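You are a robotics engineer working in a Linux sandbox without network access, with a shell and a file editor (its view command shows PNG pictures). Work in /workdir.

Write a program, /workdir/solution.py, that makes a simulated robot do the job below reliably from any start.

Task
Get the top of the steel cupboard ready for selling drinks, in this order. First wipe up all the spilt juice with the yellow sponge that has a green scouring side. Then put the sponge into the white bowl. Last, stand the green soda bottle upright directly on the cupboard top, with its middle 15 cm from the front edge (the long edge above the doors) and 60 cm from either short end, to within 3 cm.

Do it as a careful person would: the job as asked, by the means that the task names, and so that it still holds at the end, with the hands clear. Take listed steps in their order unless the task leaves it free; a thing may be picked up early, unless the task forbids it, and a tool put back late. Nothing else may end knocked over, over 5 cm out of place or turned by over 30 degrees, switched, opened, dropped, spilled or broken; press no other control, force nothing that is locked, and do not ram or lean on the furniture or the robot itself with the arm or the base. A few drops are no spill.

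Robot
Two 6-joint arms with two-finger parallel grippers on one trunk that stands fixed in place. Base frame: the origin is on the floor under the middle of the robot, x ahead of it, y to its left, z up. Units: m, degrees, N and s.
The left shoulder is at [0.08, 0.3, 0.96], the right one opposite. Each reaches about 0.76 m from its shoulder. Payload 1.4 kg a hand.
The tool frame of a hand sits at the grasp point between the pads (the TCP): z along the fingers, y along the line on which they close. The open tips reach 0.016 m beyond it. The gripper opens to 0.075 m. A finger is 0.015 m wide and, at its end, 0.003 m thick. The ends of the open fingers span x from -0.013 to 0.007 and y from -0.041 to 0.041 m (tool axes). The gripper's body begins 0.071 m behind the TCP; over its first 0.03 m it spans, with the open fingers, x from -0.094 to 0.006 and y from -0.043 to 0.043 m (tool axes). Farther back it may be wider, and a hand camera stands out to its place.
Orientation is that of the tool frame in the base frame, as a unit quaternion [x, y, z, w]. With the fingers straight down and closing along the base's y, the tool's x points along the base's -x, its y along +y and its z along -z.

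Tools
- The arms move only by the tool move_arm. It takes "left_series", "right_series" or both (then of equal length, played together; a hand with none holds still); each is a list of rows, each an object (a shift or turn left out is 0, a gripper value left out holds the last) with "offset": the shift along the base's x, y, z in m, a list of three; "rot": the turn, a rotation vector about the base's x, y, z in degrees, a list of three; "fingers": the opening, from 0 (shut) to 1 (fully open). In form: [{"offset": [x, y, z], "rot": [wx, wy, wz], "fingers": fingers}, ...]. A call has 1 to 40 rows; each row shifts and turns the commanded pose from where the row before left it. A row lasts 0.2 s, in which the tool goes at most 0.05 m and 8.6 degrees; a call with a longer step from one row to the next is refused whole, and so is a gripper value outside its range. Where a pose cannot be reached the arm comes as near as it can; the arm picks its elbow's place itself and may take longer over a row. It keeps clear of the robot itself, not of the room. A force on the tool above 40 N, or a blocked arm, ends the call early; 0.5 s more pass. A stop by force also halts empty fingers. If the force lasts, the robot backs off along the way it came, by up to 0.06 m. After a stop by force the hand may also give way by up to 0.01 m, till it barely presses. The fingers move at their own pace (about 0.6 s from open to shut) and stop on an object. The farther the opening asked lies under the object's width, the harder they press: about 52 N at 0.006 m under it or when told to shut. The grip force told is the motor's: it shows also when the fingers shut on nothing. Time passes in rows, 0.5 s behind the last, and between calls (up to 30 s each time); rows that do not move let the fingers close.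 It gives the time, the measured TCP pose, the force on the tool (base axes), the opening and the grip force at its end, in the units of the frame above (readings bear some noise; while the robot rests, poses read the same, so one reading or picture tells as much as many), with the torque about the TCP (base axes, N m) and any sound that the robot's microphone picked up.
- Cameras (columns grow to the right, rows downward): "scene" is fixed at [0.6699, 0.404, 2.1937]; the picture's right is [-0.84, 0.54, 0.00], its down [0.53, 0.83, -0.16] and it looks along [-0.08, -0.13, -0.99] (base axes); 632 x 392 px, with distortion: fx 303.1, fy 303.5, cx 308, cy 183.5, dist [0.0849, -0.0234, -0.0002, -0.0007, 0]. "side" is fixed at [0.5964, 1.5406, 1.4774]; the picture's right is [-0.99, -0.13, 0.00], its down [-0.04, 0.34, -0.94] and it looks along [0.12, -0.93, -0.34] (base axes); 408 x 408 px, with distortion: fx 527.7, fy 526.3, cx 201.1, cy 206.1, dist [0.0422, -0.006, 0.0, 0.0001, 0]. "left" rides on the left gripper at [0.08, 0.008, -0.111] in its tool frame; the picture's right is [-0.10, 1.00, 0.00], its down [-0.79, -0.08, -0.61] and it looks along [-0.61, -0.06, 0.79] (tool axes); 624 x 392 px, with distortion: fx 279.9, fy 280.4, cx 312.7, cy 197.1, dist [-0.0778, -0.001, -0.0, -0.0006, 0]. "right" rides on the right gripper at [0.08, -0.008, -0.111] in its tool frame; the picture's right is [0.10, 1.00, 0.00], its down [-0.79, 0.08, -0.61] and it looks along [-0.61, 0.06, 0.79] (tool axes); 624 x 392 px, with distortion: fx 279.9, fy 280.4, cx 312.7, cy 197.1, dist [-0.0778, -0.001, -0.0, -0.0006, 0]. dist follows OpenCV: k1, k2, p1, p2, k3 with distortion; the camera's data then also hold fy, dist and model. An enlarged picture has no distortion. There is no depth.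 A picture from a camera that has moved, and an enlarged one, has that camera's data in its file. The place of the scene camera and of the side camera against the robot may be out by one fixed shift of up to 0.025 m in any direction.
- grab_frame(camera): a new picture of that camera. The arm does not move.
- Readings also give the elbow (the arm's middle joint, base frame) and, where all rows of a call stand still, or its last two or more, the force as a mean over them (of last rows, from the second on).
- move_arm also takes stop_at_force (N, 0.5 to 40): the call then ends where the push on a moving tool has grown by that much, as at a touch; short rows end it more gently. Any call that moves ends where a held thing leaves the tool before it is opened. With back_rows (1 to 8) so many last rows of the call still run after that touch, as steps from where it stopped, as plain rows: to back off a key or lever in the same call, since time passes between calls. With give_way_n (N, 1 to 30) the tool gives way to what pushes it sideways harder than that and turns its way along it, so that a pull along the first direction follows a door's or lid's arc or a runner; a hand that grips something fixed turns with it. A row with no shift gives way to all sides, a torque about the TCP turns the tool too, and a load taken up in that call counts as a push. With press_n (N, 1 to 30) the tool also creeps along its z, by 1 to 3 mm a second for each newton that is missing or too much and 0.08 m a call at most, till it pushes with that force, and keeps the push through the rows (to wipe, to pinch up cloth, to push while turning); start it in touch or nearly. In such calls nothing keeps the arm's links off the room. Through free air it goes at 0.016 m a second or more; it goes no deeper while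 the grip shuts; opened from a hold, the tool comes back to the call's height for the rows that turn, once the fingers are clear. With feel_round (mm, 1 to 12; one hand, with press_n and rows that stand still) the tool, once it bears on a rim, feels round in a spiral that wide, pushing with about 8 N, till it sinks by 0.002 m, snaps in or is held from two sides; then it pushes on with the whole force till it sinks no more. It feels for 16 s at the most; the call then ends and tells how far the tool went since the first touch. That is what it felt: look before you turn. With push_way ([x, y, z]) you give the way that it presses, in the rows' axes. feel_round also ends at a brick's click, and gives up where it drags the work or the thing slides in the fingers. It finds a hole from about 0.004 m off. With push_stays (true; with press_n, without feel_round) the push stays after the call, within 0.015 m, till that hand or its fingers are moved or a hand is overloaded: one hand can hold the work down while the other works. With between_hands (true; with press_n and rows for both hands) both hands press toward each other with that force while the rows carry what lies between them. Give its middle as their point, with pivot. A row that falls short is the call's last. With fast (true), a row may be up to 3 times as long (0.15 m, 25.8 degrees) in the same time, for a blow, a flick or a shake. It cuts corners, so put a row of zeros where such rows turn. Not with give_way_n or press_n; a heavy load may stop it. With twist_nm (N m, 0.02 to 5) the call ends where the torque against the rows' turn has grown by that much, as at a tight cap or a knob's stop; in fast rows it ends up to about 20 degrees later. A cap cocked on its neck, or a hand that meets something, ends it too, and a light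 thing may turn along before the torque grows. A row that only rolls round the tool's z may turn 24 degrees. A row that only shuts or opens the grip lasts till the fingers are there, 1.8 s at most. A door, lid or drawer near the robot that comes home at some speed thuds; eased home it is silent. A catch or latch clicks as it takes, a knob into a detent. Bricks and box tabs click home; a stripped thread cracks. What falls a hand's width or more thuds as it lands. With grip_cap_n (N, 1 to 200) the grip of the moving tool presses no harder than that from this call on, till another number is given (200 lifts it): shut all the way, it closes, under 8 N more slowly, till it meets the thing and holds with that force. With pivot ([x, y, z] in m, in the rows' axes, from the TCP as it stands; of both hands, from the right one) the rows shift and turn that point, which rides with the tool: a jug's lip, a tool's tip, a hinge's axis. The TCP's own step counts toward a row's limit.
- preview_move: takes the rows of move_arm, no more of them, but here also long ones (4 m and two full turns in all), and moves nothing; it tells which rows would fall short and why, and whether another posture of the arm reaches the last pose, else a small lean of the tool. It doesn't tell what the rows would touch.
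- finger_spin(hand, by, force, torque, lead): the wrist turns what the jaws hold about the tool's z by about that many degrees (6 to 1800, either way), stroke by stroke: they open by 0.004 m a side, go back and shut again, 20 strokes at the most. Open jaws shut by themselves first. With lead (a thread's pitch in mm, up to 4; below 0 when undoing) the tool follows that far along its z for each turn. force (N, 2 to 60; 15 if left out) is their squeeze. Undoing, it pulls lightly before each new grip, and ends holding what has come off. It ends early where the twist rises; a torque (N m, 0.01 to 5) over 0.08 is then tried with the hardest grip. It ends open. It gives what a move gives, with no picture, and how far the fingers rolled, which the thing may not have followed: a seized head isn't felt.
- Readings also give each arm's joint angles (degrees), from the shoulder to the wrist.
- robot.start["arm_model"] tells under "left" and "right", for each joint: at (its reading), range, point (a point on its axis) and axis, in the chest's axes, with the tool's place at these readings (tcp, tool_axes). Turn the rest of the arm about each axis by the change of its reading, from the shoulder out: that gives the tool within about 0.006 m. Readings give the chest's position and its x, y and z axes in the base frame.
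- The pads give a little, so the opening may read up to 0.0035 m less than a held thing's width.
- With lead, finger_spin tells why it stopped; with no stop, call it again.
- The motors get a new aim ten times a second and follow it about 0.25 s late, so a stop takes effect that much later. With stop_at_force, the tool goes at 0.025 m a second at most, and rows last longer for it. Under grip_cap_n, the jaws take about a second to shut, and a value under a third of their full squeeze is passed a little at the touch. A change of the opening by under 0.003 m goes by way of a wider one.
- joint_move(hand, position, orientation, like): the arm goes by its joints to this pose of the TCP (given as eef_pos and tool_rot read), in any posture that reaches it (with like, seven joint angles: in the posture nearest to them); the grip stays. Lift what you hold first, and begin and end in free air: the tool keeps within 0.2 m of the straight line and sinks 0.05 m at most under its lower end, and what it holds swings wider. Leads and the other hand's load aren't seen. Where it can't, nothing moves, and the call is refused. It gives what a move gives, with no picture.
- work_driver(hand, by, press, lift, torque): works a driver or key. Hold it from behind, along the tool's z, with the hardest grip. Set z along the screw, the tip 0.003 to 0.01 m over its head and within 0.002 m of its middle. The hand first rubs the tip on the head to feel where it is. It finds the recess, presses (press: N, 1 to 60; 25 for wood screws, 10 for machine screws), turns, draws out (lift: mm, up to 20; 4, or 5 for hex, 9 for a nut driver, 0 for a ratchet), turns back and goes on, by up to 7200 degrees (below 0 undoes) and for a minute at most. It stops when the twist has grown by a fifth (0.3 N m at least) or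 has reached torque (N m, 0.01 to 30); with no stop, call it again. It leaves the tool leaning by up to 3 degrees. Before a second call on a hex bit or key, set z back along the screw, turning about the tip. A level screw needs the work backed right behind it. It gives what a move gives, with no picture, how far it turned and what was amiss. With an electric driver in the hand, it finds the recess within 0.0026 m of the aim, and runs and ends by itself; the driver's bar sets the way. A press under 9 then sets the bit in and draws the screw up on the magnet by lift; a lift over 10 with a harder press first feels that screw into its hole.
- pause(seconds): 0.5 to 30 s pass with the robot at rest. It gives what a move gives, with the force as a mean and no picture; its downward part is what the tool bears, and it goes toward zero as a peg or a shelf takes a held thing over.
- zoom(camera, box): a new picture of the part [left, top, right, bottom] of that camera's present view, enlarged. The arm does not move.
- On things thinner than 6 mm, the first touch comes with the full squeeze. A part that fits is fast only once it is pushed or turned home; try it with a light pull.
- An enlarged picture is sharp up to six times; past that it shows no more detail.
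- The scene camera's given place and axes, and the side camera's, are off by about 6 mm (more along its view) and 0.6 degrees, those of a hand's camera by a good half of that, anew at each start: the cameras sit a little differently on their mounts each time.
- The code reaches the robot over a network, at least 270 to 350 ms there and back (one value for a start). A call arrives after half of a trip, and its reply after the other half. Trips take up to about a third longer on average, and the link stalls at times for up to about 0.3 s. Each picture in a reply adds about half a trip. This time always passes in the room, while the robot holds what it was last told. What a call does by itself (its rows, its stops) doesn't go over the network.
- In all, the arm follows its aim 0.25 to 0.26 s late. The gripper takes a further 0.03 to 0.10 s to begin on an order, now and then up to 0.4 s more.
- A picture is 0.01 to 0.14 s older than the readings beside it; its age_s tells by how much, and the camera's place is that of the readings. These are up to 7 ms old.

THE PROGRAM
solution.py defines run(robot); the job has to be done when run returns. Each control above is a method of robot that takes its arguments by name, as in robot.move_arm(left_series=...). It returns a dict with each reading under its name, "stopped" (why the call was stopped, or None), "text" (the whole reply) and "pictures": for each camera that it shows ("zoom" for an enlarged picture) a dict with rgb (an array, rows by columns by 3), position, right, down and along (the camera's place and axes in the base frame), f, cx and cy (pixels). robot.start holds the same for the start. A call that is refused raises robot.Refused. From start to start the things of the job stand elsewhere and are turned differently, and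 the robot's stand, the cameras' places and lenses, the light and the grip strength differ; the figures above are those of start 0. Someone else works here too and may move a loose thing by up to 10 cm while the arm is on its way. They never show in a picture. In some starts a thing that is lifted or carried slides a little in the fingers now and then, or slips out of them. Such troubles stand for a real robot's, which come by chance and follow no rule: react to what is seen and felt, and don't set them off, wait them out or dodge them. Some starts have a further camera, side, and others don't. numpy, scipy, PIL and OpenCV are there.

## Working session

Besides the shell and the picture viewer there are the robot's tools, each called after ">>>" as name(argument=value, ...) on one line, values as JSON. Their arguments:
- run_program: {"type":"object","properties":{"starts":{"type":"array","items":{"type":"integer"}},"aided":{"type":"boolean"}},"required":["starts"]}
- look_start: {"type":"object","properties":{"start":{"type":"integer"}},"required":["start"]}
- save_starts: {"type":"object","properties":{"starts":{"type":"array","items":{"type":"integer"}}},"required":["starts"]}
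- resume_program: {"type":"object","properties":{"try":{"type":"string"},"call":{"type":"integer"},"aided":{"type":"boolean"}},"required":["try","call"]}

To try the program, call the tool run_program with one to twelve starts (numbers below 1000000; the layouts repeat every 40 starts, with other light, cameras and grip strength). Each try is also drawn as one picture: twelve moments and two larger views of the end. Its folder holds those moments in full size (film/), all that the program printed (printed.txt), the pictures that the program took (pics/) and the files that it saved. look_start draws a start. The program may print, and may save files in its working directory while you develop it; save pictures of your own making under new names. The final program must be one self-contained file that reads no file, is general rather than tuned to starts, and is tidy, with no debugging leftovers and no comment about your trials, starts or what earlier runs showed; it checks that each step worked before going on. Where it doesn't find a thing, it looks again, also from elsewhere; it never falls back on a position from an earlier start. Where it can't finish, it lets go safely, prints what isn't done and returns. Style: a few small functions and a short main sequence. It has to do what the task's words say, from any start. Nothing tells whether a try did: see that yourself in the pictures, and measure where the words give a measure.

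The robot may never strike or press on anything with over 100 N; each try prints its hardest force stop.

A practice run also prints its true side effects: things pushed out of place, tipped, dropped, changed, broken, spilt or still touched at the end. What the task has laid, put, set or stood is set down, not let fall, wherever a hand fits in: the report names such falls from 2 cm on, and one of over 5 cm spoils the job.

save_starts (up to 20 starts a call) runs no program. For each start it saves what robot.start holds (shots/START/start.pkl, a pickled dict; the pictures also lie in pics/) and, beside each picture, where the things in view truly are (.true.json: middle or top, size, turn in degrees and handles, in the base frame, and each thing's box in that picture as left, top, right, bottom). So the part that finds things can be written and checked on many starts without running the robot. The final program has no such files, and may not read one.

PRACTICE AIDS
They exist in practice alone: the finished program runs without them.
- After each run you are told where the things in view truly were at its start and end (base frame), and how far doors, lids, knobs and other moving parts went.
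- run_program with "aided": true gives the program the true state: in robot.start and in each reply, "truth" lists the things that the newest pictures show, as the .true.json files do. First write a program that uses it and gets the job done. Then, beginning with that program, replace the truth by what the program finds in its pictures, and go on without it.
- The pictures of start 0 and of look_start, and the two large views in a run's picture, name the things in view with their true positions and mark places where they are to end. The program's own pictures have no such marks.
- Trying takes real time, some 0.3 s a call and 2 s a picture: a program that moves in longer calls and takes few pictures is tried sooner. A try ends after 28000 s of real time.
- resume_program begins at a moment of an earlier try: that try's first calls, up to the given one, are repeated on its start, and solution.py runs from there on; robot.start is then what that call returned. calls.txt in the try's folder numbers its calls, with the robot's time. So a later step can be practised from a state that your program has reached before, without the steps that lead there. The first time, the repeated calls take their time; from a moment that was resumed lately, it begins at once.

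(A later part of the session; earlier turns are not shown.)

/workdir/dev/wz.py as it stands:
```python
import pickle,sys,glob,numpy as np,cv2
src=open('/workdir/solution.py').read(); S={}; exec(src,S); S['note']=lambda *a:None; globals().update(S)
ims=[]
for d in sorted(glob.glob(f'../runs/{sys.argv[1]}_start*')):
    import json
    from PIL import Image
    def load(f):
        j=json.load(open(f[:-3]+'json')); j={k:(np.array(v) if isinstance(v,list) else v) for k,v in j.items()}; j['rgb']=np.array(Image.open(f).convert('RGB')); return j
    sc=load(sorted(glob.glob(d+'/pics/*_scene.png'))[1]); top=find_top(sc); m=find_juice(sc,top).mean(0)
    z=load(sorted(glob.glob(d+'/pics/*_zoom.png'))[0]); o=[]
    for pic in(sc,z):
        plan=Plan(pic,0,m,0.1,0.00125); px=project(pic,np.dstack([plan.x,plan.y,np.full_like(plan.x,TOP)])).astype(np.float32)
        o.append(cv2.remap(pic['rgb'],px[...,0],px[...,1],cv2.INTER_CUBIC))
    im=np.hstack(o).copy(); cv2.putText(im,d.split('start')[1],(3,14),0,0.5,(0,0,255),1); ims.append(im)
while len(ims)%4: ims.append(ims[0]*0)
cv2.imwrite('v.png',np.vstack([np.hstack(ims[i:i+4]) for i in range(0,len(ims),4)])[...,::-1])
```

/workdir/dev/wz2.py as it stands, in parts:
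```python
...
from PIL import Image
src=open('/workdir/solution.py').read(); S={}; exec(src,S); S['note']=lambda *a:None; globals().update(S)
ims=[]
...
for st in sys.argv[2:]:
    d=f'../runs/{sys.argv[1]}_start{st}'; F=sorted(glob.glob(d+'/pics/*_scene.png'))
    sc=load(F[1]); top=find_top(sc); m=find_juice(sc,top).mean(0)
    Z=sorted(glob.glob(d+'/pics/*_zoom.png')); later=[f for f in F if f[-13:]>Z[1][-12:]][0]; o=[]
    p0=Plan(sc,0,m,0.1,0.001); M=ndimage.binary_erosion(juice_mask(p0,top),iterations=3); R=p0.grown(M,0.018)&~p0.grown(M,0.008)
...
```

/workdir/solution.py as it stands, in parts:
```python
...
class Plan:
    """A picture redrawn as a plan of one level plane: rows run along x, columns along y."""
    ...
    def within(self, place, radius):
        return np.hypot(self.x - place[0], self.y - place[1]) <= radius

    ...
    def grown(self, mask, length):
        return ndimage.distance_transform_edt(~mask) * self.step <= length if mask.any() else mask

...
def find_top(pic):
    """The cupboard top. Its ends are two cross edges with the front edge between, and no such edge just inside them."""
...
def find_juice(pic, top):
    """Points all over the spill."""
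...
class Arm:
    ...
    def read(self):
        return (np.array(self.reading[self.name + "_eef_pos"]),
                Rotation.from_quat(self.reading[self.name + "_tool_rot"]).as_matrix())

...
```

```bash
cd /workdir/dev; cat wz2.py; cat > wz3.py <<'EOF'
# residual tint where the puddle lay, as a share of the puddle's tint
import sys,glob,json,numpy as np,cv2
from PIL import Image
src=open('/workdir/solution.py').read(); S={}; exec(src,S); globals().update(S)
def load(f):
    j=json.load(open(f[:-3]+'json')); j={k:(np.array(v) if isinstance(v,list) else v) for k,v in j.items()}; j['rgb']=np.array(Image.open(f).convert('RGB')); return j
ims=[]
for d in sorted(glob.glob(f'../runs/{sys.argv[1]}_start*')):
    sc=load(sorted(glob.glob(d+'/pics/*_scene.png'))[1]); top=find_top(sc); pts=find_juice(sc,top); m=pts.mean(0)
    z=load(sorted(glob.glob(d+'/pics/*_zoom.png'))[0]); o=[]; vals=[]
    for pic in (sc,z):
        plan=Plan(pic,0,m,0.1,0.00125); o.append(plan)
    a=o[0].red-o[0].blue; mask=ndimage.binary_opening((a>0.2)&o[0].within(m,0.075),iterations=2)
    inner=ndimage.binary_erosion(mask,iterations=4); ringm=o[0].grown(mask,0.016)&~o[0].grown(mask,0.006)
    b=o[1].red-o[1].blue
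    ta=np.median(a[inner])-np.median(a[ringm]); tb=np.median(b[inner])-np.median(b[ringm])
    bs=ndimage.gaussian_filter(b,2)-np.median(b[ringm])
    print(d.split('start')[1],'before %.3f after %.3f (%.1f%%) worst spot %.3f; bright %.3f'%(ta,tb,100*tb/ta,bs[o[0].grown(mask,0.004)].max(),np.median(o[1].bright[inner])-np.median(o[1].bright[ringm])))
    im=np.clip(128+bs*1500,0,255).astype(np.uint8); im=cv2.cvtColor(im,cv2.COLOR_GRAY2BGR); cv2.putText(im,d.split('start')[1],(3,14),0,0.5,(0,0,255),1); ims.append(im)
while len(ims)%6: ims.append(ims[0]*0)
cv2.imwrite('v1.png',np.vstack([np.hstack(ims[i:i+6]) for i in range(0,len(ims),6)]))
EOF
python3 wz3.py 053
```

```text
import pickle,sys,glob,numpy as np,cv2,json
from PIL import Image
src=open('/workdir/solution.py').read(); S={}; exec(src,S); S['note']=lambda *a:None; globals().update(S)
ims=[]
def load(f):
    j=json.load(open(f[:-3]+'json')); j={k:(np.array(v) if isinstance(v,list) else v) for k,v in j.items()}; j['rgb']=np.array(Image.open(f).convert('RGB')); return j
for st in sys.argv[2:]:
    d=f'../runs/{sys.argv[1]}_start{st}'; F=sorted(glob.glob(d+'/pics/*_scene.png'))
    sc=load(F[1]); top=find_top(sc); m=find_juice(sc,top).mean(0)
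    Z=sorted(glob.glob(d+'/pics/*_zoom.png')); later=[f for f in F if f[-13:]>Z[1][-12:]][0]; o=[]
    p0=Plan(sc,0,m,0.1,0.001); M=ndimage.binary_erosion(juice_mask(p0,top),iterations=3); R=p0.grown(M,0.018)&~p0.grown(M,0.008)
    for pic in(load(Z[0]),load(later)):
        plan=Plan(pic,0,m,0.1,0.001); print(st,'bright %.3f orange %.3f (before %.3f)'%(plan.bright[M].mean()-plan.bright[R].mean(),(plan.red-plan.blue)[M].mean()-(plan.red-plan.blue)[R].mean(),(p0.red-p0.blue)[M].mean()-(p0.red-p0.blue)[R].mean()))
        for l in(plan.bright,plan.red-plan.blue):
            l=ndimage.gaussian_filter(l,1.5)-ndimage.gaussian_filter(l,25); o.append(np.clip(128+l*2500,0,255).astype(np.uint8))
    ims.append(np.hstack(o))
cv2.imwrite('v.png',np.vstack(ims))
5000 before 0.311 after 0.002 (0.5%) worst spot 0.011; bright -0.011
5001 before 0.347 after 0.002 (0.4%) worst spot 0.023; bright -0.007
5002 before 0.315 after 0.003 (1.1%) worst spot 0.018; bright -0.014
5003 before 0.362 after 0.005 (1.5%) worst spot 0.025; bright -0.022
5004 before 0.295 after 0.001 (0.3%) worst spot 0.012; bright -0.006
5005 before 0.320 after 0.003 (1.1%) worst spot 0.019; bright -0.017
5006 before 0.323 after 0.002 (0.7%) worst spot 0.018; bright -0.012
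5007 before 0.316 after 0.003 (1.0%) worst spot 0.023; bright -0.019
5008 before 0.285 after 0.001 (0.5%) worst spot 0.011; bright 0.000
5009 before 0.320 after 0.004 (1.1%) worst spot 0.021; bright -0.007
5010 before 0.349 after 0.002 (0.5%) worst spot 0.018; bright -0.006
5011 before 0.288 after 0.002 (0.8%) worst spot 0.014; bright -0.013
```

>>> run_program(starts=[5012,5013,5014,5015,5016,5017,5018,5019,5020,5021,5022,5023])

```text
start 5012: the program ran to its end; ended at 211 s after 97 calls; force stops 0; side effects: none; picture: runs/054_start5012/film.png
truly, at the start (base frame, m): sponge middle [0.611, 0.243, 0.916]; cereal bowl middle [0.785, 0.241, 0.934], turned -5.0 degrees; soda bottle middle [0.57, -0.1, 1.02], turned 0.0 degrees; steel cupboard top top [0.742, 0.15, 0.9], turned -90.0 degrees; plastic plate middle [0.57, -0.1, 0.906], turned 0.0 degrees; lid middle [0.57, -0.1, 1.132], turned 0.0 degrees; urn tap lever middle [0.703, -0.23, 1.073], turned to 0.0 degrees (shut 0.0, open 60.0); dish cloth middle [0.651, 0.569, 0.901]; urn heat dial middle [0.75, -0.17, 0.951], turned to 180.0 degrees (shut 180.0, open 0.0); left steel cupboard sliding door middle [0.492, 0.416, 0.528], slid to 0.0 (shut 0.0, open 0.44); right steel cupboard sliding door middle [0.514, -0.116, 0.528], slid to 0.0 (shut 0.0, open 0.44)
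truly, at the end (base frame, m): sponge middle [0.784, 0.241, 0.94]; cereal bowl middle [0.784, 0.242, 0.934], turned -8.0 degrees; soda bottle middle [0.591, 0.146, 1.016], turned 27.0 degrees; steel cupboard top top [0.742, 0.15, 0.9], turned -90.0 degrees; lid middle [0.591, 0.146, 1.128], turned 27.0 degrees; plastic plate middle [0.57, -0.1, 0.906], turned 0.0 degrees; urn tap lever middle [0.703, -0.23, 1.073], turned to 0.0 degrees (shut 0.0, open 60.0); dish cloth middle [0.651, 0.569, 0.901]
truly, parts that move: urn tap lever turns from 0 (shut) to 60 (open) degrees: 0 at the start, 0 to 0 on the way, 0 at the end; urn heat dial turns from 180 (shut) to 0 (open) degrees: 180 at the start, 180 to 180 on the way, 180 at the end; left steel cupboard sliding door slides from 0 (shut) to 440 (open) mm: 0 at the start, 0 to 0 on the way, 0 at the end; right steel cupboard sliding door slides from 0 (shut) to 440 (open) mm: 0 at the start, 0 to 0 on the way, 0 at the end; lunch box clip turns from 0 (shut) to 95 (open) degrees: 0 at the start, 0 to 0 on the way, 0 at the end; lunch box lid turns from 0 (shut) to 105 (open) degrees: -0 at the start, -0 to -0 on the way, -0 at the end
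The job is done.

start 5013: the program ran to its end; ended at 172 s after 85 calls; force stops 0; side effects: none; picture: runs/054_start5013/film.png
truly, at the start (base frame, m): sponge middle [0.641, 0.286, 0.916]; cereal bowl middle [0.768, 0.098, 0.934], turned -9.0 degrees; soda bottle middle [0.57, -0.15, 1.02], turned 0.0 degrees; steel cupboard top top [0.742, 0.1, 0.9], turned -90.0 degrees; plastic plate middle [0.57, -0.15, 0.906], turned 0.0 degrees; dish cloth middle [0.651, 0.519, 0.901]; lid middle [0.57, -0.15, 1.132], turned 0.0 degrees; urn tap lever middle [0.703, -0.28, 1.073], turned to 0.0 degrees (shut 0.0, open 60.0); urn heat dial middle [0.75, -0.22, 0.951], turned to 180.0 degrees (shut 180.0, open 0.0); left steel cupboard sliding door middle [0.492, 0.366, 0.528], slid to 0.0 (shut 0.0, open 0.44); right steel cupboard sliding door middle [0.514, -0.166, 0.528], slid to 0.0 (shut 0.0, open 0.44)
truly, at the end (base frame, m): sponge middle [0.764, 0.102, 0.941]; cereal bowl middle [0.768, 0.098, 0.934], turned -9.0 degrees; soda bottle middle [0.598, 0.103, 1.016], turned 23.0 degrees; steel cupboard top top [0.742, 0.1, 0.9], turned -90.0 degrees; plastic plate middle [0.57, -0.15, 0.906], turned 0.0 degrees; lid middle [0.598, 0.103, 1.128], turned 23.0 degrees; urn tap lever middle [0.703, -0.28, 1.073], turned to 0.0 degrees (shut 0.0, open 60.0); dish cloth middle [0.651, 0.519, 0.901]; urn heat dial middle [0.75, -0.22, 0.951], turned to 180.0 degrees (shut 180.0, open 0.0)
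truly, parts that move: urn tap lever turns from 0 (shut) to 60 (open) degrees: 0 at the start, 0 to 0 on the way, 0 at the end; urn heat dial turns from 180 (shut) to 0 (open) degrees: 180 at the start, 180 to 180 on the way, 180 at the end; left steel cupboard sliding door slides from 0 (shut) to 440 (open) mm: 0 at the start, 0 to 0 on the way, 0 at the end; right steel cupboard sliding door slides from 0 (shut) to 440 (open) mm: 0 at the start, 0 to 0 on the way, 0 at the end; lunch box clip turns from 0 (shut) to 95 (open) degrees: 0 at the start, 0 to 0 on the way, 0 at the end; lunch box lid turns from 0 (shut) to 105 (open) degrees: -0 at the start, -0 to -0 on the way, -0 at the end
The job is done.

start 5014: the program ran to its end; ended at 174 s after 83 calls; force stops 0; side effects: none; picture: runs/054_start5014/film.png
truly, at the start (base frame, m): sponge middle [0.502, 0.224, 0.916]; cereal bowl middle [0.754, 0.114, 0.934], turned -13.0 degrees; soda bottle middle [0.57, -0.15, 1.02], turned 0.0 degrees; steel cupboard top top [0.742, 0.1, 0.9], turned -90.0 degrees; plastic plate middle [0.57, -0.15, 0.906], turned 0.0 degrees; dish cloth middle [0.651, 0.519, 0.901]; lid middle [0.57, -0.15, 1.132], turned 0.0 degrees; urn tap lever middle [0.703, -0.28, 1.073], turned to 0.0 degrees (shut 0.0, open 60.0); urn heat dial middle [0.75, -0.22, 0.951], turned to 180.0 degrees (shut 180.0, open 0.0); left steel cupboard sliding door middle [0.492, 0.366, 0.528], slid to 0.0 (shut 0.0, open 0.44); right steel cupboard sliding door middle [0.514, -0.166, 0.528], slid to 0.0 (shut 0.0, open 0.44)
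truly, at the end (base frame, m): sponge middle [0.753, 0.116, 0.941]; cereal bowl middle [0.754, 0.114, 0.934], turned -13.0 degrees; soda bottle middle [0.591, 0.106, 1.016], turned 22.0 degrees; steel cupboard top top [0.742, 0.1, 0.9], turned -90.0 degrees; plastic plate middle [0.57, -0.15, 0.906], turned 0.0 degrees; lid middle [0.591, 0.106, 1.128], turned 22.0 degrees; urn tap lever middle [0.703, -0.28, 1.073], turned to 0.0 degrees (shut 0.0, open 60.0); dish cloth middle [0.651, 0.519, 0.901]; urn heat dial middle [0.75, -0.22, 0.951], turned to 180.0 degrees (shut 180.0, open 0.0)
truly, parts that move: urn tap lever turns from 0 (shut) to 60 (open) degrees: 0 at the start, 0 to 0 on the way, 0 at the end; urn heat dial turns from 180 (shut) to 0 (open) degrees: 180 at the start, 180 to 180 on the way, 180 at the end; left steel cupboard sliding door slides from 0 (shut) to 440 (open) mm: 0 at the start, 0 to 0 on the way, 0 at the end; right steel cupboard sliding door slides from 0 (shut) to 440 (open) mm: 0 at the start, 0 to 0 on the way, 0 at the end; lunch box clip turns from 0 (shut) to 95 (open) degrees: 0 at the start, 0 to 0 on the way, 0 at the end; lunch box lid turns from 0 (shut) to 105 (open) degrees: -0 at the start, -0 to -0 on the way, -0 at the end
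The job is done.

start 5015: the program ran to its end; ended at 189 s after 87 calls; force stops 0; side effects: none; picture: runs/054_start5015/film.png
truly, at the start (base frame, m): sponge middle [0.722, 0.347, 0.916]; cereal bowl middle [0.786, 0.181, 0.934], turned 86.0 degrees; soda bottle middle [0.57, -0.1, 1.02], turned 0.0 degrees; steel cupboard top top [0.742, 0.15, 0.9], turned -90.0 degrees; plastic plate middle [0.57, -0.1, 0.906], turned 0.0 degrees; lid middle [0.57, -0.1, 1.132], turned 0.0 degrees; urn tap lever middle [0.703, -0.23, 1.073], turned to 0.0 degrees (shut 0.0, open 60.0); dish cloth middle [0.651, 0.569, 0.901]; urn heat dial middle [0.75, -0.17, 0.951], turned to 180.0 degrees (shut 180.0, open 0.0); left steel cupboard sliding door middle [0.492, 0.416, 0.528], slid to 0.0 (shut 0.0, open 0.44); right steel cupboard sliding door middle [0.514, -0.116, 0.528], slid to 0.0 (shut 0.0, open 0.44)
truly, at the end (base frame, m): sponge middle [0.785, 0.181, 0.941]; cereal bowl middle [0.786, 0.181, 0.934], turned 86.0 degrees; soda bottle middle [0.59, 0.152, 1.016], turned 20.0 degrees; steel cupboard top top [0.742, 0.15, 0.9], turned -90.0 degrees; lid middle [0.59, 0.152, 1.128], turned 20.0 degrees; plastic plate middle [0.57, -0.1, 0.906], turned 0.0 degrees; urn tap lever middle [0.703, -0.23, 1.073], turned to 0.0 degrees (shut 0.0, open 60.0); dish cloth middle [0.651, 0.569, 0.901]
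truly, parts that move: urn tap lever turns from 0 (shut) to 60 (open) degrees: 0 at the start, 0 to 0 on the way, 0 at the end; urn heat dial turns from 180 (shut) to 0 (open) degrees: 180 at the start, 180 to 180 on the way, 180 at the end; left steel cupboard sliding door slides from 0 (shut) to 440 (open) mm: 0 at the start, 0 to 0 on the way, 0 at the end; right steel cupboard sliding door slides from 0 (shut) to 440 (open) mm: 0 at the start, 0 to 0 on the way, 0 at the end; lunch box clip turns from 0 (shut) to 95 (open) degrees: 0 at the start, 0 to 0 on the way, 0 at the end; lunch box lid turns from 0 (shut) to 105 (open) degrees: -0 at the start, -0 to -0 on the way, -0 at the end; spray bottle trigger turns from 0 (shut) to 20 (open) degrees: -0 at the start, -0 to -0 on the way, -0 at the end
The job is done.

start 5016: the program ran to its end; ended at 178 s after 87 calls; force stops 0; side effects: none; picture: runs/054_start5016/film.png
truly, at the start (base frame, m): sponge middle [0.505, 0.135, 0.916]; cereal bowl middle [0.732, 0.163, 0.934], turned 168.0 degrees; soda bottle middle [0.57, -0.2, 1.02], turned 0.0 degrees; steel cupboard top top [0.742, 0.05, 0.9], turned -90.0 degrees; plastic plate middle [0.57, -0.2, 0.906], turned 0.0 degrees; dish cloth middle [0.651, 0.469, 0.901]; lid middle [0.57, -0.2, 1.132], turned 0.0 degrees; urn heat dial middle [0.75, -0.27, 0.951], turned to 180.0 degrees (shut 180.0, open 0.0); urn tap lever middle [0.703, -0.33, 1.073], turned to 0.0 degrees (shut 0.0, open 60.0); left steel cupboard sliding door middle [0.492, 0.316, 0.528], slid to 0.0 (shut 0.0, open 0.44); right steel cupboard sliding door middle [0.514, -0.216, 0.528], slid to 0.0 (shut 0.0, open 0.44)
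truly, at the end (base frame, m): sponge middle [0.731, 0.165, 0.941]; cereal bowl middle [0.732, 0.163, 0.934], turned 168.0 degrees; soda bottle middle [0.599, 0.051, 1.016], turned 21.0 degrees; steel cupboard top top [0.742, 0.05, 0.9], turned -90.0 degrees; plastic plate middle [0.57, -0.2, 0.906], turned 0.0 degrees; dish cloth middle [0.651, 0.469, 0.901]; urn tap lever middle [0.703, -0.33, 1.073], turned to 0.0 degrees (shut 0.0, open 60.0); lid middle [0.599, 0.051, 1.128], turned 21.0 degrees; urn heat dial middle [0.75, -0.27, 0.951], turned to 180.0 degrees (shut 180.0, open 0.0)
truly, parts that move: urn heat dial turns from 180 (shut) to 0 (open) degrees: 180 at the start, 180 to 180 on the way, 180 at the end; urn tap lever turns from 0 (shut) to 60 (open) degrees: 0 at the start, 0 to 0 on the way, 0 at the end; left steel cupboard sliding door slides from 0 (shut) to 440 (open) mm: 0 at the start, 0 to 0 on the way, 0 at the end; right steel cupboard sliding door slides from 0 (shut) to 440 (open) mm: 0 at the start, 0 to 0 on the way, 0 at the end; lunch box clip turns from 0 (shut) to 95 (open) degrees: 0 at the start, 0 to 0 on the way, 0 at the end; lunch box lid turns from 0 (shut) to 105 (open) degrees: -0 at the start, -0 to -0 on the way, -0 at the end
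The job is done.

start 5017: the program ran to its end; ended at 190 s after 92 calls; force stops 0; side effects: none; picture: runs/054_start5017/film.png
truly, at the start (base frame, m): sponge middle [0.506, 0.224, 0.916]; cereal bowl middle [0.787, 0.066, 0.934], turned 83.0 degrees; soda bottle middle [0.57, -0.15, 1.02], turned 0.0 degrees; steel cupboard top top [0.742, 0.1, 0.9], turned -90.0 degrees; plastic plate middle [0.57, -0.15, 0.906], turned 0.0 degrees; dish cloth middle [0.651, 0.519, 0.901]; lid middle [0.57, -0.15, 1.132], turned 0.0 degrees; urn tap lever middle [0.703, -0.28, 1.073], turned to 0.0 degrees (shut 0.0, open 60.0); urn heat dial middle [0.75, -0.22, 0.951], turned to 180.0 degrees (shut 180.0, open 0.0); left steel cupboard sliding door middle [0.492, 0.366, 0.528], slid to 0.0 (shut 0.0, open 0.44); right steel cupboard sliding door middle [0.514, -0.166, 0.528], slid to 0.0 (shut 0.0, open 0.44)
truly, at the end (base frame, m): sponge middle [0.781, 0.071, 0.941]; cereal bowl middle [0.784, 0.067, 0.934], turned 77.0 degrees; soda bottle middle [0.593, 0.102, 1.016], turned 21.0 degrees; steel cupboard top top [0.742, 0.1, 0.9], turned -90.0 degrees; plastic plate middle [0.57, -0.15, 0.906], turned 0.0 degrees; lid middle [0.593, 0.102, 1.128], turned 21.0 degrees; urn tap lever middle [0.703, -0.28, 1.073], turned to 0.0 degrees (shut 0.0, open 60.0); dish cloth middle [0.651, 0.519, 0.901]; urn heat dial middle [0.75, -0.22, 0.951], turned to 180.0 degrees (shut 180.0, open 0.0)
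truly, parts that move: urn tap lever turns from 0 (shut) to 60 (open) degrees: 0 at the start, 0 to 0 on the way, 0 at the end; urn heat dial turns from 180 (shut) to 0 (open) degrees: 180 at the start, 180 to 180 on the way, 180 at the end; left steel cupboard sliding door slides from 0 (shut) to 440 (open) mm: 0 at the start, 0 to 0 on the way, 0 at the end; right steel cupboard sliding door slides from 0 (shut) to 440 (open) mm: 0 at the start, 0 to 0 on the way, 0 at the end; lunch box clip turns from 0 (shut) to 95 (open) degrees: 0 at the start, 0 to 0 on the way, 0 at the end; lunch box lid turns from 0 (shut) to 105 (open) degrees: -0 at the start, -0 to -0 on the way, -0 at the end
The job is done.

start 5018: the program ran to its end; ended at 170 s after 86 calls; force stops 0; side effects: none; picture: runs/054_start5018/film.png
truly, at the start (base frame, m): sponge middle [0.562, 0.234, 0.916]; cereal bowl middle [0.737, 0.247, 0.934], turned -65.0 degrees; soda bottle middle [0.57, -0.15, 1.02], turned 0.0 degrees; steel cupboard top top [0.742, 0.1, 0.9], turned -90.0 degrees; plastic plate middle [0.57, -0.15, 0.906], turned 0.0 degrees; dish cloth middle [0.651, 0.519, 0.901]; lid middle [0.57, -0.15, 1.132], turned 0.0 degrees; urn tap lever middle [0.703, -0.28, 1.073], turned to 0.0 degrees (shut 0.0, open 60.0); urn heat dial middle [0.75, -0.22, 0.951], turned to 180.0 degrees (shut 180.0, open 0.0); left steel cupboard sliding door middle [0.492, 0.366, 0.528], slid to 0.0 (shut 0.0, open 0.44); right steel cupboard sliding door middle [0.514, -0.166, 0.528], slid to 0.0 (shut 0.0, open 0.44)
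truly, at the end (base frame, m): sponge middle [0.734, 0.248, 0.94]; cereal bowl middle [0.735, 0.247, 0.934], turned -62.0 degrees; soda bottle middle [0.592, 0.096, 1.016], turned 21.0 degrees; steel cupboard top top [0.742, 0.1, 0.9], turned -90.0 degrees; plastic plate middle [0.57, -0.15, 0.906], turned 0.0 degrees; lid middle [0.592, 0.096, 1.128], turned 21.0 degrees; urn tap lever middle [0.703, -0.28, 1.073], turned to 0.0 degrees (shut 0.0, open 60.0); dish cloth middle [0.651, 0.519, 0.901]
truly, parts that move: urn tap lever turns from 0 (shut) to 60 (open) degrees: 0 at the start, 0 to 0 on the way, 0 at the end; urn heat dial turns from 180 (shut) to 0 (open) degrees: 180 at the start, 180 to 180 on the way, 180 at the end; left steel cupboard sliding door slides from 0 (shut) to 440 (open) mm: 0 at the start, 0 to 0 on the way, 0 at the end; right steel cupboard sliding door slides from 0 (shut) to 440 (open) mm: 0 at the start, 0 to 0 on the way, 0 at the end; lunch box clip turns from 0 (shut) to 95 (open) degrees: 0 at the start, 0 to 0 on the way, 0 at the end; lunch box lid turns from 0 (shut) to 105 (open) degrees: -0 at the start, -0 to -0 on the way, -0 at the end; spray bottle trigger turns from 0 (shut) to 20 (open) degrees: -0 at the start, -0 to -0 on the way, -0 at the end
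The job is done.

start 5019: the program ran to its end; ended at 191 s after 94 calls; force stops 0; side effects: none; picture: runs/054_start5019/film.png
truly, at the start (base frame, m): sponge middle [0.713, 0.298, 0.916]; cereal bowl middle [0.759, 0.094, 0.934], turned -86.0 degrees; soda bottle middle [0.57, -0.15, 1.02], turned 0.0 degrees; steel cupboard top top [0.742, 0.1, 0.9], turned -90.0 degrees; plastic plate middle [0.57, -0.15, 0.906], turned 0.0 degrees; dish cloth middle [0.651, 0.519, 0.901]; lid middle [0.57, -0.15, 1.132], turned 0.0 degrees; urn tap lever middle [0.703, -0.28, 1.073], turned to 0.0 degrees (shut 0.0, open 60.0); urn heat dial middle [0.75, -0.22, 0.951], turned to 180.0 degrees (shut 180.0, open 0.0); left steel cupboard sliding door middle [0.492, 0.366, 0.528], slid to 0.0 (shut 0.0, open 0.44); right steel cupboard sliding door middle [0.514, -0.166, 0.528], slid to 0.0 (shut 0.0, open 0.44)
truly, at the end (base frame, m): sponge middle [0.755, 0.096, 0.941]; cereal bowl middle [0.755, 0.095, 0.934], turned -79.0 degrees; soda bottle middle [0.594, 0.09, 1.016], turned 20.0 degrees; steel cupboard top top [0.742, 0.1, 0.9], turned -90.0 degrees; plastic plate middle [0.57, -0.15, 0.906], turned 0.0 degrees; urn tap lever middle [0.703, -0.28, 1.073], turned to 0.0 degrees (shut 0.0, open 60.0); lid middle [0.594, 0.09, 1.128], turned 20.0 degrees; dish cloth middle [0.651, 0.519, 0.901]; urn heat dial middle [0.75, -0.22, 0.951], turned to 180.0 degrees (shut 180.0, open 0.0)
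truly, parts that move: urn tap lever turns from 0 (shut) to 60 (open) degrees: 0 at the start, 0 to 0 on the way, 0 at the end; urn heat dial turns from 180 (shut) to 0 (open) degrees: 180 at the start, 180 to 180 on the way, 180 at the end; left steel cupboard sliding door slides from 0 (shut) to 440 (open) mm: 0 at the start, 0 to 0 on the way, 0 at the end; right steel cupboard sliding door slides from 0 (shut) to 440 (open) mm: 0 at the start, 0 to 0 on the way, 0 at the end; lunch box clip turns from 0 (shut) to 95 (open) degrees: 0 at the start, 0 to 0 on the way, 0 at the end; lunch box lid turns from 0 (shut) to 105 (open) degrees: -0 at the start, -0 to -0 on the way, -0 at the end; spray bottle trigger turns from 0 (shut) to 20 (open) degrees: -0 at the start, -0 to -0 on the way, -0 at the end
The job is done.

start 5020: the program ran to its end; ended at 192 s after 93 calls; force stops 0; side effects: none; picture: runs/054_start5020/film.png
truly, at the start (base frame, m): sponge middle [0.6, 0.185, 0.916]; cereal bowl middle [0.76, 0.17, 0.934], turned 19.0 degrees; soda bottle middle [0.57, -0.15, 1.02], turned 0.0 degrees; steel cupboard top top [0.742, 0.1, 0.9], turned -90.0 degrees; plastic plate middle [0.57, -0.15, 0.906], turned 0.0 degrees; dish cloth middle [0.651, 0.519, 0.901]; lid middle [0.57, -0.15, 1.132], turned 0.0 degrees; urn tap lever middle [0.703, -0.28, 1.073], turned to 0.0 degrees (shut 0.0, open 60.0); urn heat dial middle [0.75, -0.22, 0.951], turned to 180.0 degrees (shut 180.0, open 0.0); left steel cupboard sliding door middle [0.492, 0.366, 0.528], slid to 0.0 (shut 0.0, open 0.44); right steel cupboard sliding door middle [0.514, -0.166, 0.528], slid to 0.0 (shut 0.0, open 0.44)
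truly, at the end (base frame, m): sponge middle [0.757, 0.171, 0.941]; cereal bowl middle [0.758, 0.171, 0.934], turned 15.0 degrees; soda bottle middle [0.596, 0.105, 1.016], turned 21.0 degrees; steel cupboard top top [0.742, 0.1, 0.9], turned -90.0 degrees; plastic plate middle [0.57, -0.15, 0.906], turned 0.0 degrees; lid middle [0.596, 0.105, 1.128], turned 21.0 degrees; urn tap lever middle [0.703, -0.28, 1.073], turned to 0.0 degrees (shut 0.0, open 60.0); dish cloth middle [0.651, 0.519, 0.901]; urn heat dial middle [0.75, -0.22, 0.951], turned to 180.0 degrees (shut 180.0, open 0.0)
truly, parts that move: urn tap lever turns from 0 (shut) to 60 (open) degrees: 0 at the start, 0 to 0 on the way, 0 at the end; urn heat dial turns from 180 (shut) to 0 (open) degrees: 180 at the start, 180 to 180 on the way, 180 at the end; left steel cupboard sliding door slides from 0 (shut) to 440 (open) mm: 0 at the start, 0 to 0 on the way, 0 at the end; right steel cupboard sliding door slides from 0 (shut) to 440 (open) mm: 0 at the start, 0 to 0 on the way, 0 at the end; lunch box clip turns from 0 (shut) to 95 (open) degrees: 0 at the start, 0 to 0 on the way, 0 at the end; lunch box lid turns from 0 (shut) to 105 (open) degrees: -0 at the start, -0 to -0 on the way, -0 at the end
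The job is done.

start 5021: the program ran to its end; ended at 180 s after 86 calls; force stops 0; side effects: none; picture: runs/054_start5021/film.png
truly, at the start (base frame, m): sponge middle [0.492, 0.29, 0.916]; cereal bowl middle [0.753, 0.189, 0.934], turned 82.0 degrees; soda bottle middle [0.57, -0.15, 1.02], turned 0.0 degrees; steel cupboard top top [0.742, 0.1, 0.9], turned -90.0 degrees; plastic plate middle [0.57, -0.15, 0.906], turned 0.0 degrees; lid middle [0.57, -0.15, 1.132], turned 0.0 degrees; urn tap lever middle [0.703, -0.28, 1.073], turned to 0.0 degrees (shut 0.0, open 60.0); urn heat dial middle [0.75, -0.22, 0.951], turned to 180.0 degrees (shut 180.0, open 0.0); right steel cupboard sliding door middle [0.514, -0.166, 0.528], slid to 0.0 (shut 0.0, open 0.44); dish cloth middle [0.651, 0.519, 0.901]; left steel cupboard sliding door middle [0.492, 0.366, 0.528], slid to 0.0 (shut 0.0, open 0.44)
truly, at the end (base frame, m): sponge middle [0.75, 0.19, 0.941]; cereal bowl middle [0.752, 0.189, 0.934], turned 85.0 degrees; soda bottle middle [0.593, 0.093, 1.016], turned 21.0 degrees; steel cupboard top top [0.742, 0.1, 0.9], turned -90.0 degrees; plastic plate middle [0.57, -0.15, 0.906], turned 0.0 degrees; urn tap lever middle [0.703, -0.28, 1.073], turned to 0.0 degrees (shut 0.0, open 60.0); lid middle [0.593, 0.094, 1.128], turned 21.0 degrees; dish cloth middle [0.651, 0.519, 0.901]; urn heat dial middle [0.75, -0.22, 0.951], turned to 180.0 degrees (shut 180.0, open 0.0)
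truly, parts that move: urn tap lever turns from 0 (shut) to 60 (open) degrees: 0 at the start, 0 to 0 on the way, 0 at the end; urn heat dial turns from 180 (shut) to 0 (open) degrees: 180 at the start, 180 to 180 on the way, 180 at the end; right steel cupboard sliding door slides from 0 (shut) to 440 (open) mm: 0 at the start, 0 to 0 on the way, 0 at the end; left steel cupboard sliding door slides from 0 (shut) to 440 (open) mm: 0 at the start, 0 to 0 on the way, 0 at the end; lunch box clip turns from 0 (shut) to 95 (open) degrees: 0 at the start, 0 to 0 on the way, 0 at the end; lunch box lid turns from 0 (shut) to 105 (open) degrees: -0 at the start, -0 to -0 on the way, -0 at the end
The job is done.

start 5022: the program ran to its end; ended at 222 s after 107 calls; force stops 0; side effects: none; picture: runs/054_start5022/film.png
truly, at the start (base frame, m): sponge middle [0.548, 0.261, 0.916]; cereal bowl middle [0.766, -0.015, 0.934], turned -107.0 degrees; soda bottle middle [0.57, -0.2, 1.02], turned 0.0 degrees; steel cupboard top top [0.742, 0.05, 0.9], turned -90.0 degrees; plastic plate middle [0.57, -0.2, 0.906], turned 0.0 degrees; dish cloth middle [0.651, 0.469, 0.901]; lid middle [0.57, -0.2, 1.132], turned 0.0 degrees; urn tap lever middle [0.703, -0.33, 1.073], turned to 0.0 degrees (shut 0.0, open 60.0); urn heat dial middle [0.75, -0.27, 0.951], turned to 180.0 degrees (shut 180.0, open 0.0); left steel cupboard sliding door middle [0.492, 0.316, 0.528], slid to 0.0 (shut 0.0, open 0.44); right steel cupboard sliding door middle [0.514, -0.216, 0.528], slid to 0.0 (shut 0.0, open 0.44)
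truly, at the end (base frame, m): sponge middle [0.756, -0.01, 0.943]; cereal bowl middle [0.766, -0.014, 0.934], turned -106.0 degrees; soda bottle middle [0.596, 0.057, 1.016], turned 19.0 degrees; steel cupboard top top [0.742, 0.05, 0.9], turned -90.0 degrees; plastic plate middle [0.573, -0.199, 0.906], turned -1.0 degrees; dish cloth middle [0.651, 0.469, 0.901]; urn tap lever middle [0.703, -0.33, 1.073], turned to 0.0 degrees (shut 0.0, open 60.0); lid middle [0.596, 0.057, 1.128], turned 19.0 degrees; urn heat dial middle [0.75, -0.27, 0.951], turned to 180.0 degrees (shut 180.0, open 0.0)
truly, parts that move: urn tap lever turns from 0 (shut) to 60 (open) degrees: 0 at the start, 0 to 0 on the way, 0 at the end; urn heat dial turns from 180 (shut) to 0 (open) degrees: 180 at the start, 180 to 180 on the way, 180 at the end; left steel cupboard sliding door slides from 0 (shut) to 440 (open) mm: 0 at the start, 0 to 0 on the way, 0 at the end; right steel cupboard sliding door slides from 0 (shut) to 440 (open) mm: 0 at the start, 0 to 0 on the way, 0 at the end; lunch box clip turns from 0 (shut) to 95 (open) degrees: 0 at the start, 0 to 0 on the way, 0 at the end; lunch box lid turns from 0 (shut) to 105 (open) degrees: -0 at the start, -0 to -0 on the way, -0 at the end
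Trying again: the right arm stopped: stopped in row 9 (right hand): the arm was blocked; the commanded pose is now the measured one
The job is done.

start 5023: the program ran to its end; ended at 197 s after 90 calls; force stops 0; side effects: none; picture: runs/054_start5023/film.png
truly, at the start (base frame, m): sponge middle [0.551, 0.113, 0.916]; cereal bowl middle [0.758, -0.045, 0.934], turned 79.0 degrees; soda bottle middle [0.57, -0.25, 1.02], turned 0.0 degrees; steel cupboard top top [0.742, 0.0, 0.9], turned -90.0 degrees; plastic plate middle [0.57, -0.25, 0.906], turned 0.0 degrees; dish cloth middle [0.651, 0.419, 0.901]; lid middle [0.57, -0.25, 1.132], turned 0.0 degrees; urn heat dial middle [0.75, -0.32, 0.951], turned to 180.0 degrees (shut 180.0, open 0.0); urn tap lever middle [0.703, -0.38, 1.073], turned to 0.0 degrees (shut 0.0, open 60.0); right steel cupboard sliding door middle [0.514, -0.266, 0.528], slid to 0.0 (shut 0.0, open 0.44); left steel cupboard sliding door middle [0.492, 0.266, 0.528], slid to 0.0 (shut 0.0, open 0.44)
truly, at the end (base frame, m): sponge middle [0.742, -0.037, 0.944]; cereal bowl middle [0.751, -0.043, 0.934], turned 73.0 degrees; soda bottle middle [0.595, -0.01, 1.016], turned 19.0 degrees; steel cupboard top top [0.742, 0.0, 0.9], turned -90.0 degrees; plastic plate middle [0.57, -0.25, 0.906], turned 0.0 degrees; dish cloth middle [0.651, 0.419, 0.901]; urn tap lever middle [0.703, -0.38, 1.073], turned to 0.0 degrees (shut 0.0, open 60.0); urn heat dial middle [0.75, -0.32, 0.951], turned to 180.0 degrees (shut 180.0, open 0.0); lid middle [0.595, -0.01, 1.128], turned 19.0 degrees
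truly, parts that move: urn heat dial turns from 180 (shut) to 0 (open) degrees: 180 at the start, 180 to 180 on the way, 180 at the end; urn tap lever turns from 0 (shut) to 60 (open) degrees: 0 at the start, 0 to 0 on the way, 0 at the end; right steel cupboard sliding door slides from 0 (shut) to 440 (open) mm: 0 at the start, 0 to 0 on the way, 0 at the end; left steel cupboard sliding door slides from 0 (shut) to 440 (open) mm: 0 at the start, 0 to 0 on the way, 0 at the end; lunch box clip turns from 0 (shut) to 95 (open) degrees: 0 at the start, 0 to 0 on the way, 0 at the end; lunch box lid turns from 0 (shut) to 105 (open) degrees: -0 at the start, -0 to -0 on the way, -0 at the end
The job is done.
```

```bash
cd /workdir/dev; python3 wz3.py 054; python3 wz.py 054; cut -c1-220 ../runs/054_start5022/calls.txt | sed -n 60,110p
```

```text
5012 before 0.341 after 0.004 (1.2%) worst spot 0.023; bright -0.014
5013 before 0.359 after 0.005 (1.4%) worst spot 0.019; bright -0.013
5014 before 0.282 after 0.000 (0.0%) worst spot 0.012; bright 0.000
5015 before 0.347 after 0.004 (1.1%) worst spot 0.023; bright -0.015
5016 before 0.297 after 0.002 (0.6%) worst spot 0.034; bright 0.000
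5017 before 0.323 after 0.002 (0.5%) worst spot 0.017; bright -0.019
5018 before 0.329 after 0.004 (1.3%) worst spot 0.017; bright -0.014
5019 before 0.294 after 0.003 (0.9%) worst spot 0.016; bright -0.007
5020 before 0.273 after 0.001 (0.5%) worst spot 0.008; bright -0.006
5021 before 0.313 after 0.003 (1.0%) worst spot 0.020; bright -0.017
5022 before 0.269 after 0.000 (0.0%) worst spot 0.016; bright 0.006
5023 before 0.305 after 0.002 (0.5%) worst spot 0.014; bright -0.012
60 127.6 s move_arm
61 133.2 s move_arm
62 133.5 s grab_frame
63 134.0 s zoom
64 134.5 s grab_frame
65 139.1 s move_arm
66 139.4 s grab_frame
67 141.3 s move_arm
68 141.6 s grab_frame
69 144.6 s move_arm
70 145.0 s grab_frame
71 147.8 s move_arm
72 149.2 s move_arm
73 149.5 s grab_frame
74 152.9 s move_arm
75 153.2 s grab_frame
76 156.8 s move_arm
77 158.8 s move_arm
78 160.3 s move_arm
79 163.1 s move_arm
80 168.1 s move_arm
81 169.1 s joint_move
82 169.4 s grab_frame
83 174.2 s move_arm
84 174.6 s grab_frame
85 176.6 s move_arm
86 176.9 s grab_frame
87 179.9 s move_arm
88 180.2 s grab_frame
89 183.0 s move_arm
90 184.9 s move_arm
91 185.2 s grab_frame
92 188.6 s move_arm
93 189.0 s grab_frame
94 191.8 s move_arm
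95 192.1 s grab_frame
96 194.8 s move_arm
97 195.1 s grab_frame
98 197.9 s move_arm
99 198.2 s grab_frame
100 200.9 s move_arm
101 201.2 s grab_frame
102 209.4 s move_arm
103 210.8 s move_arm
104 212.0 s move_arm
105 215.6 s move_arm
106 221.1 s move_arm
107 221.4 s grab_frame
```

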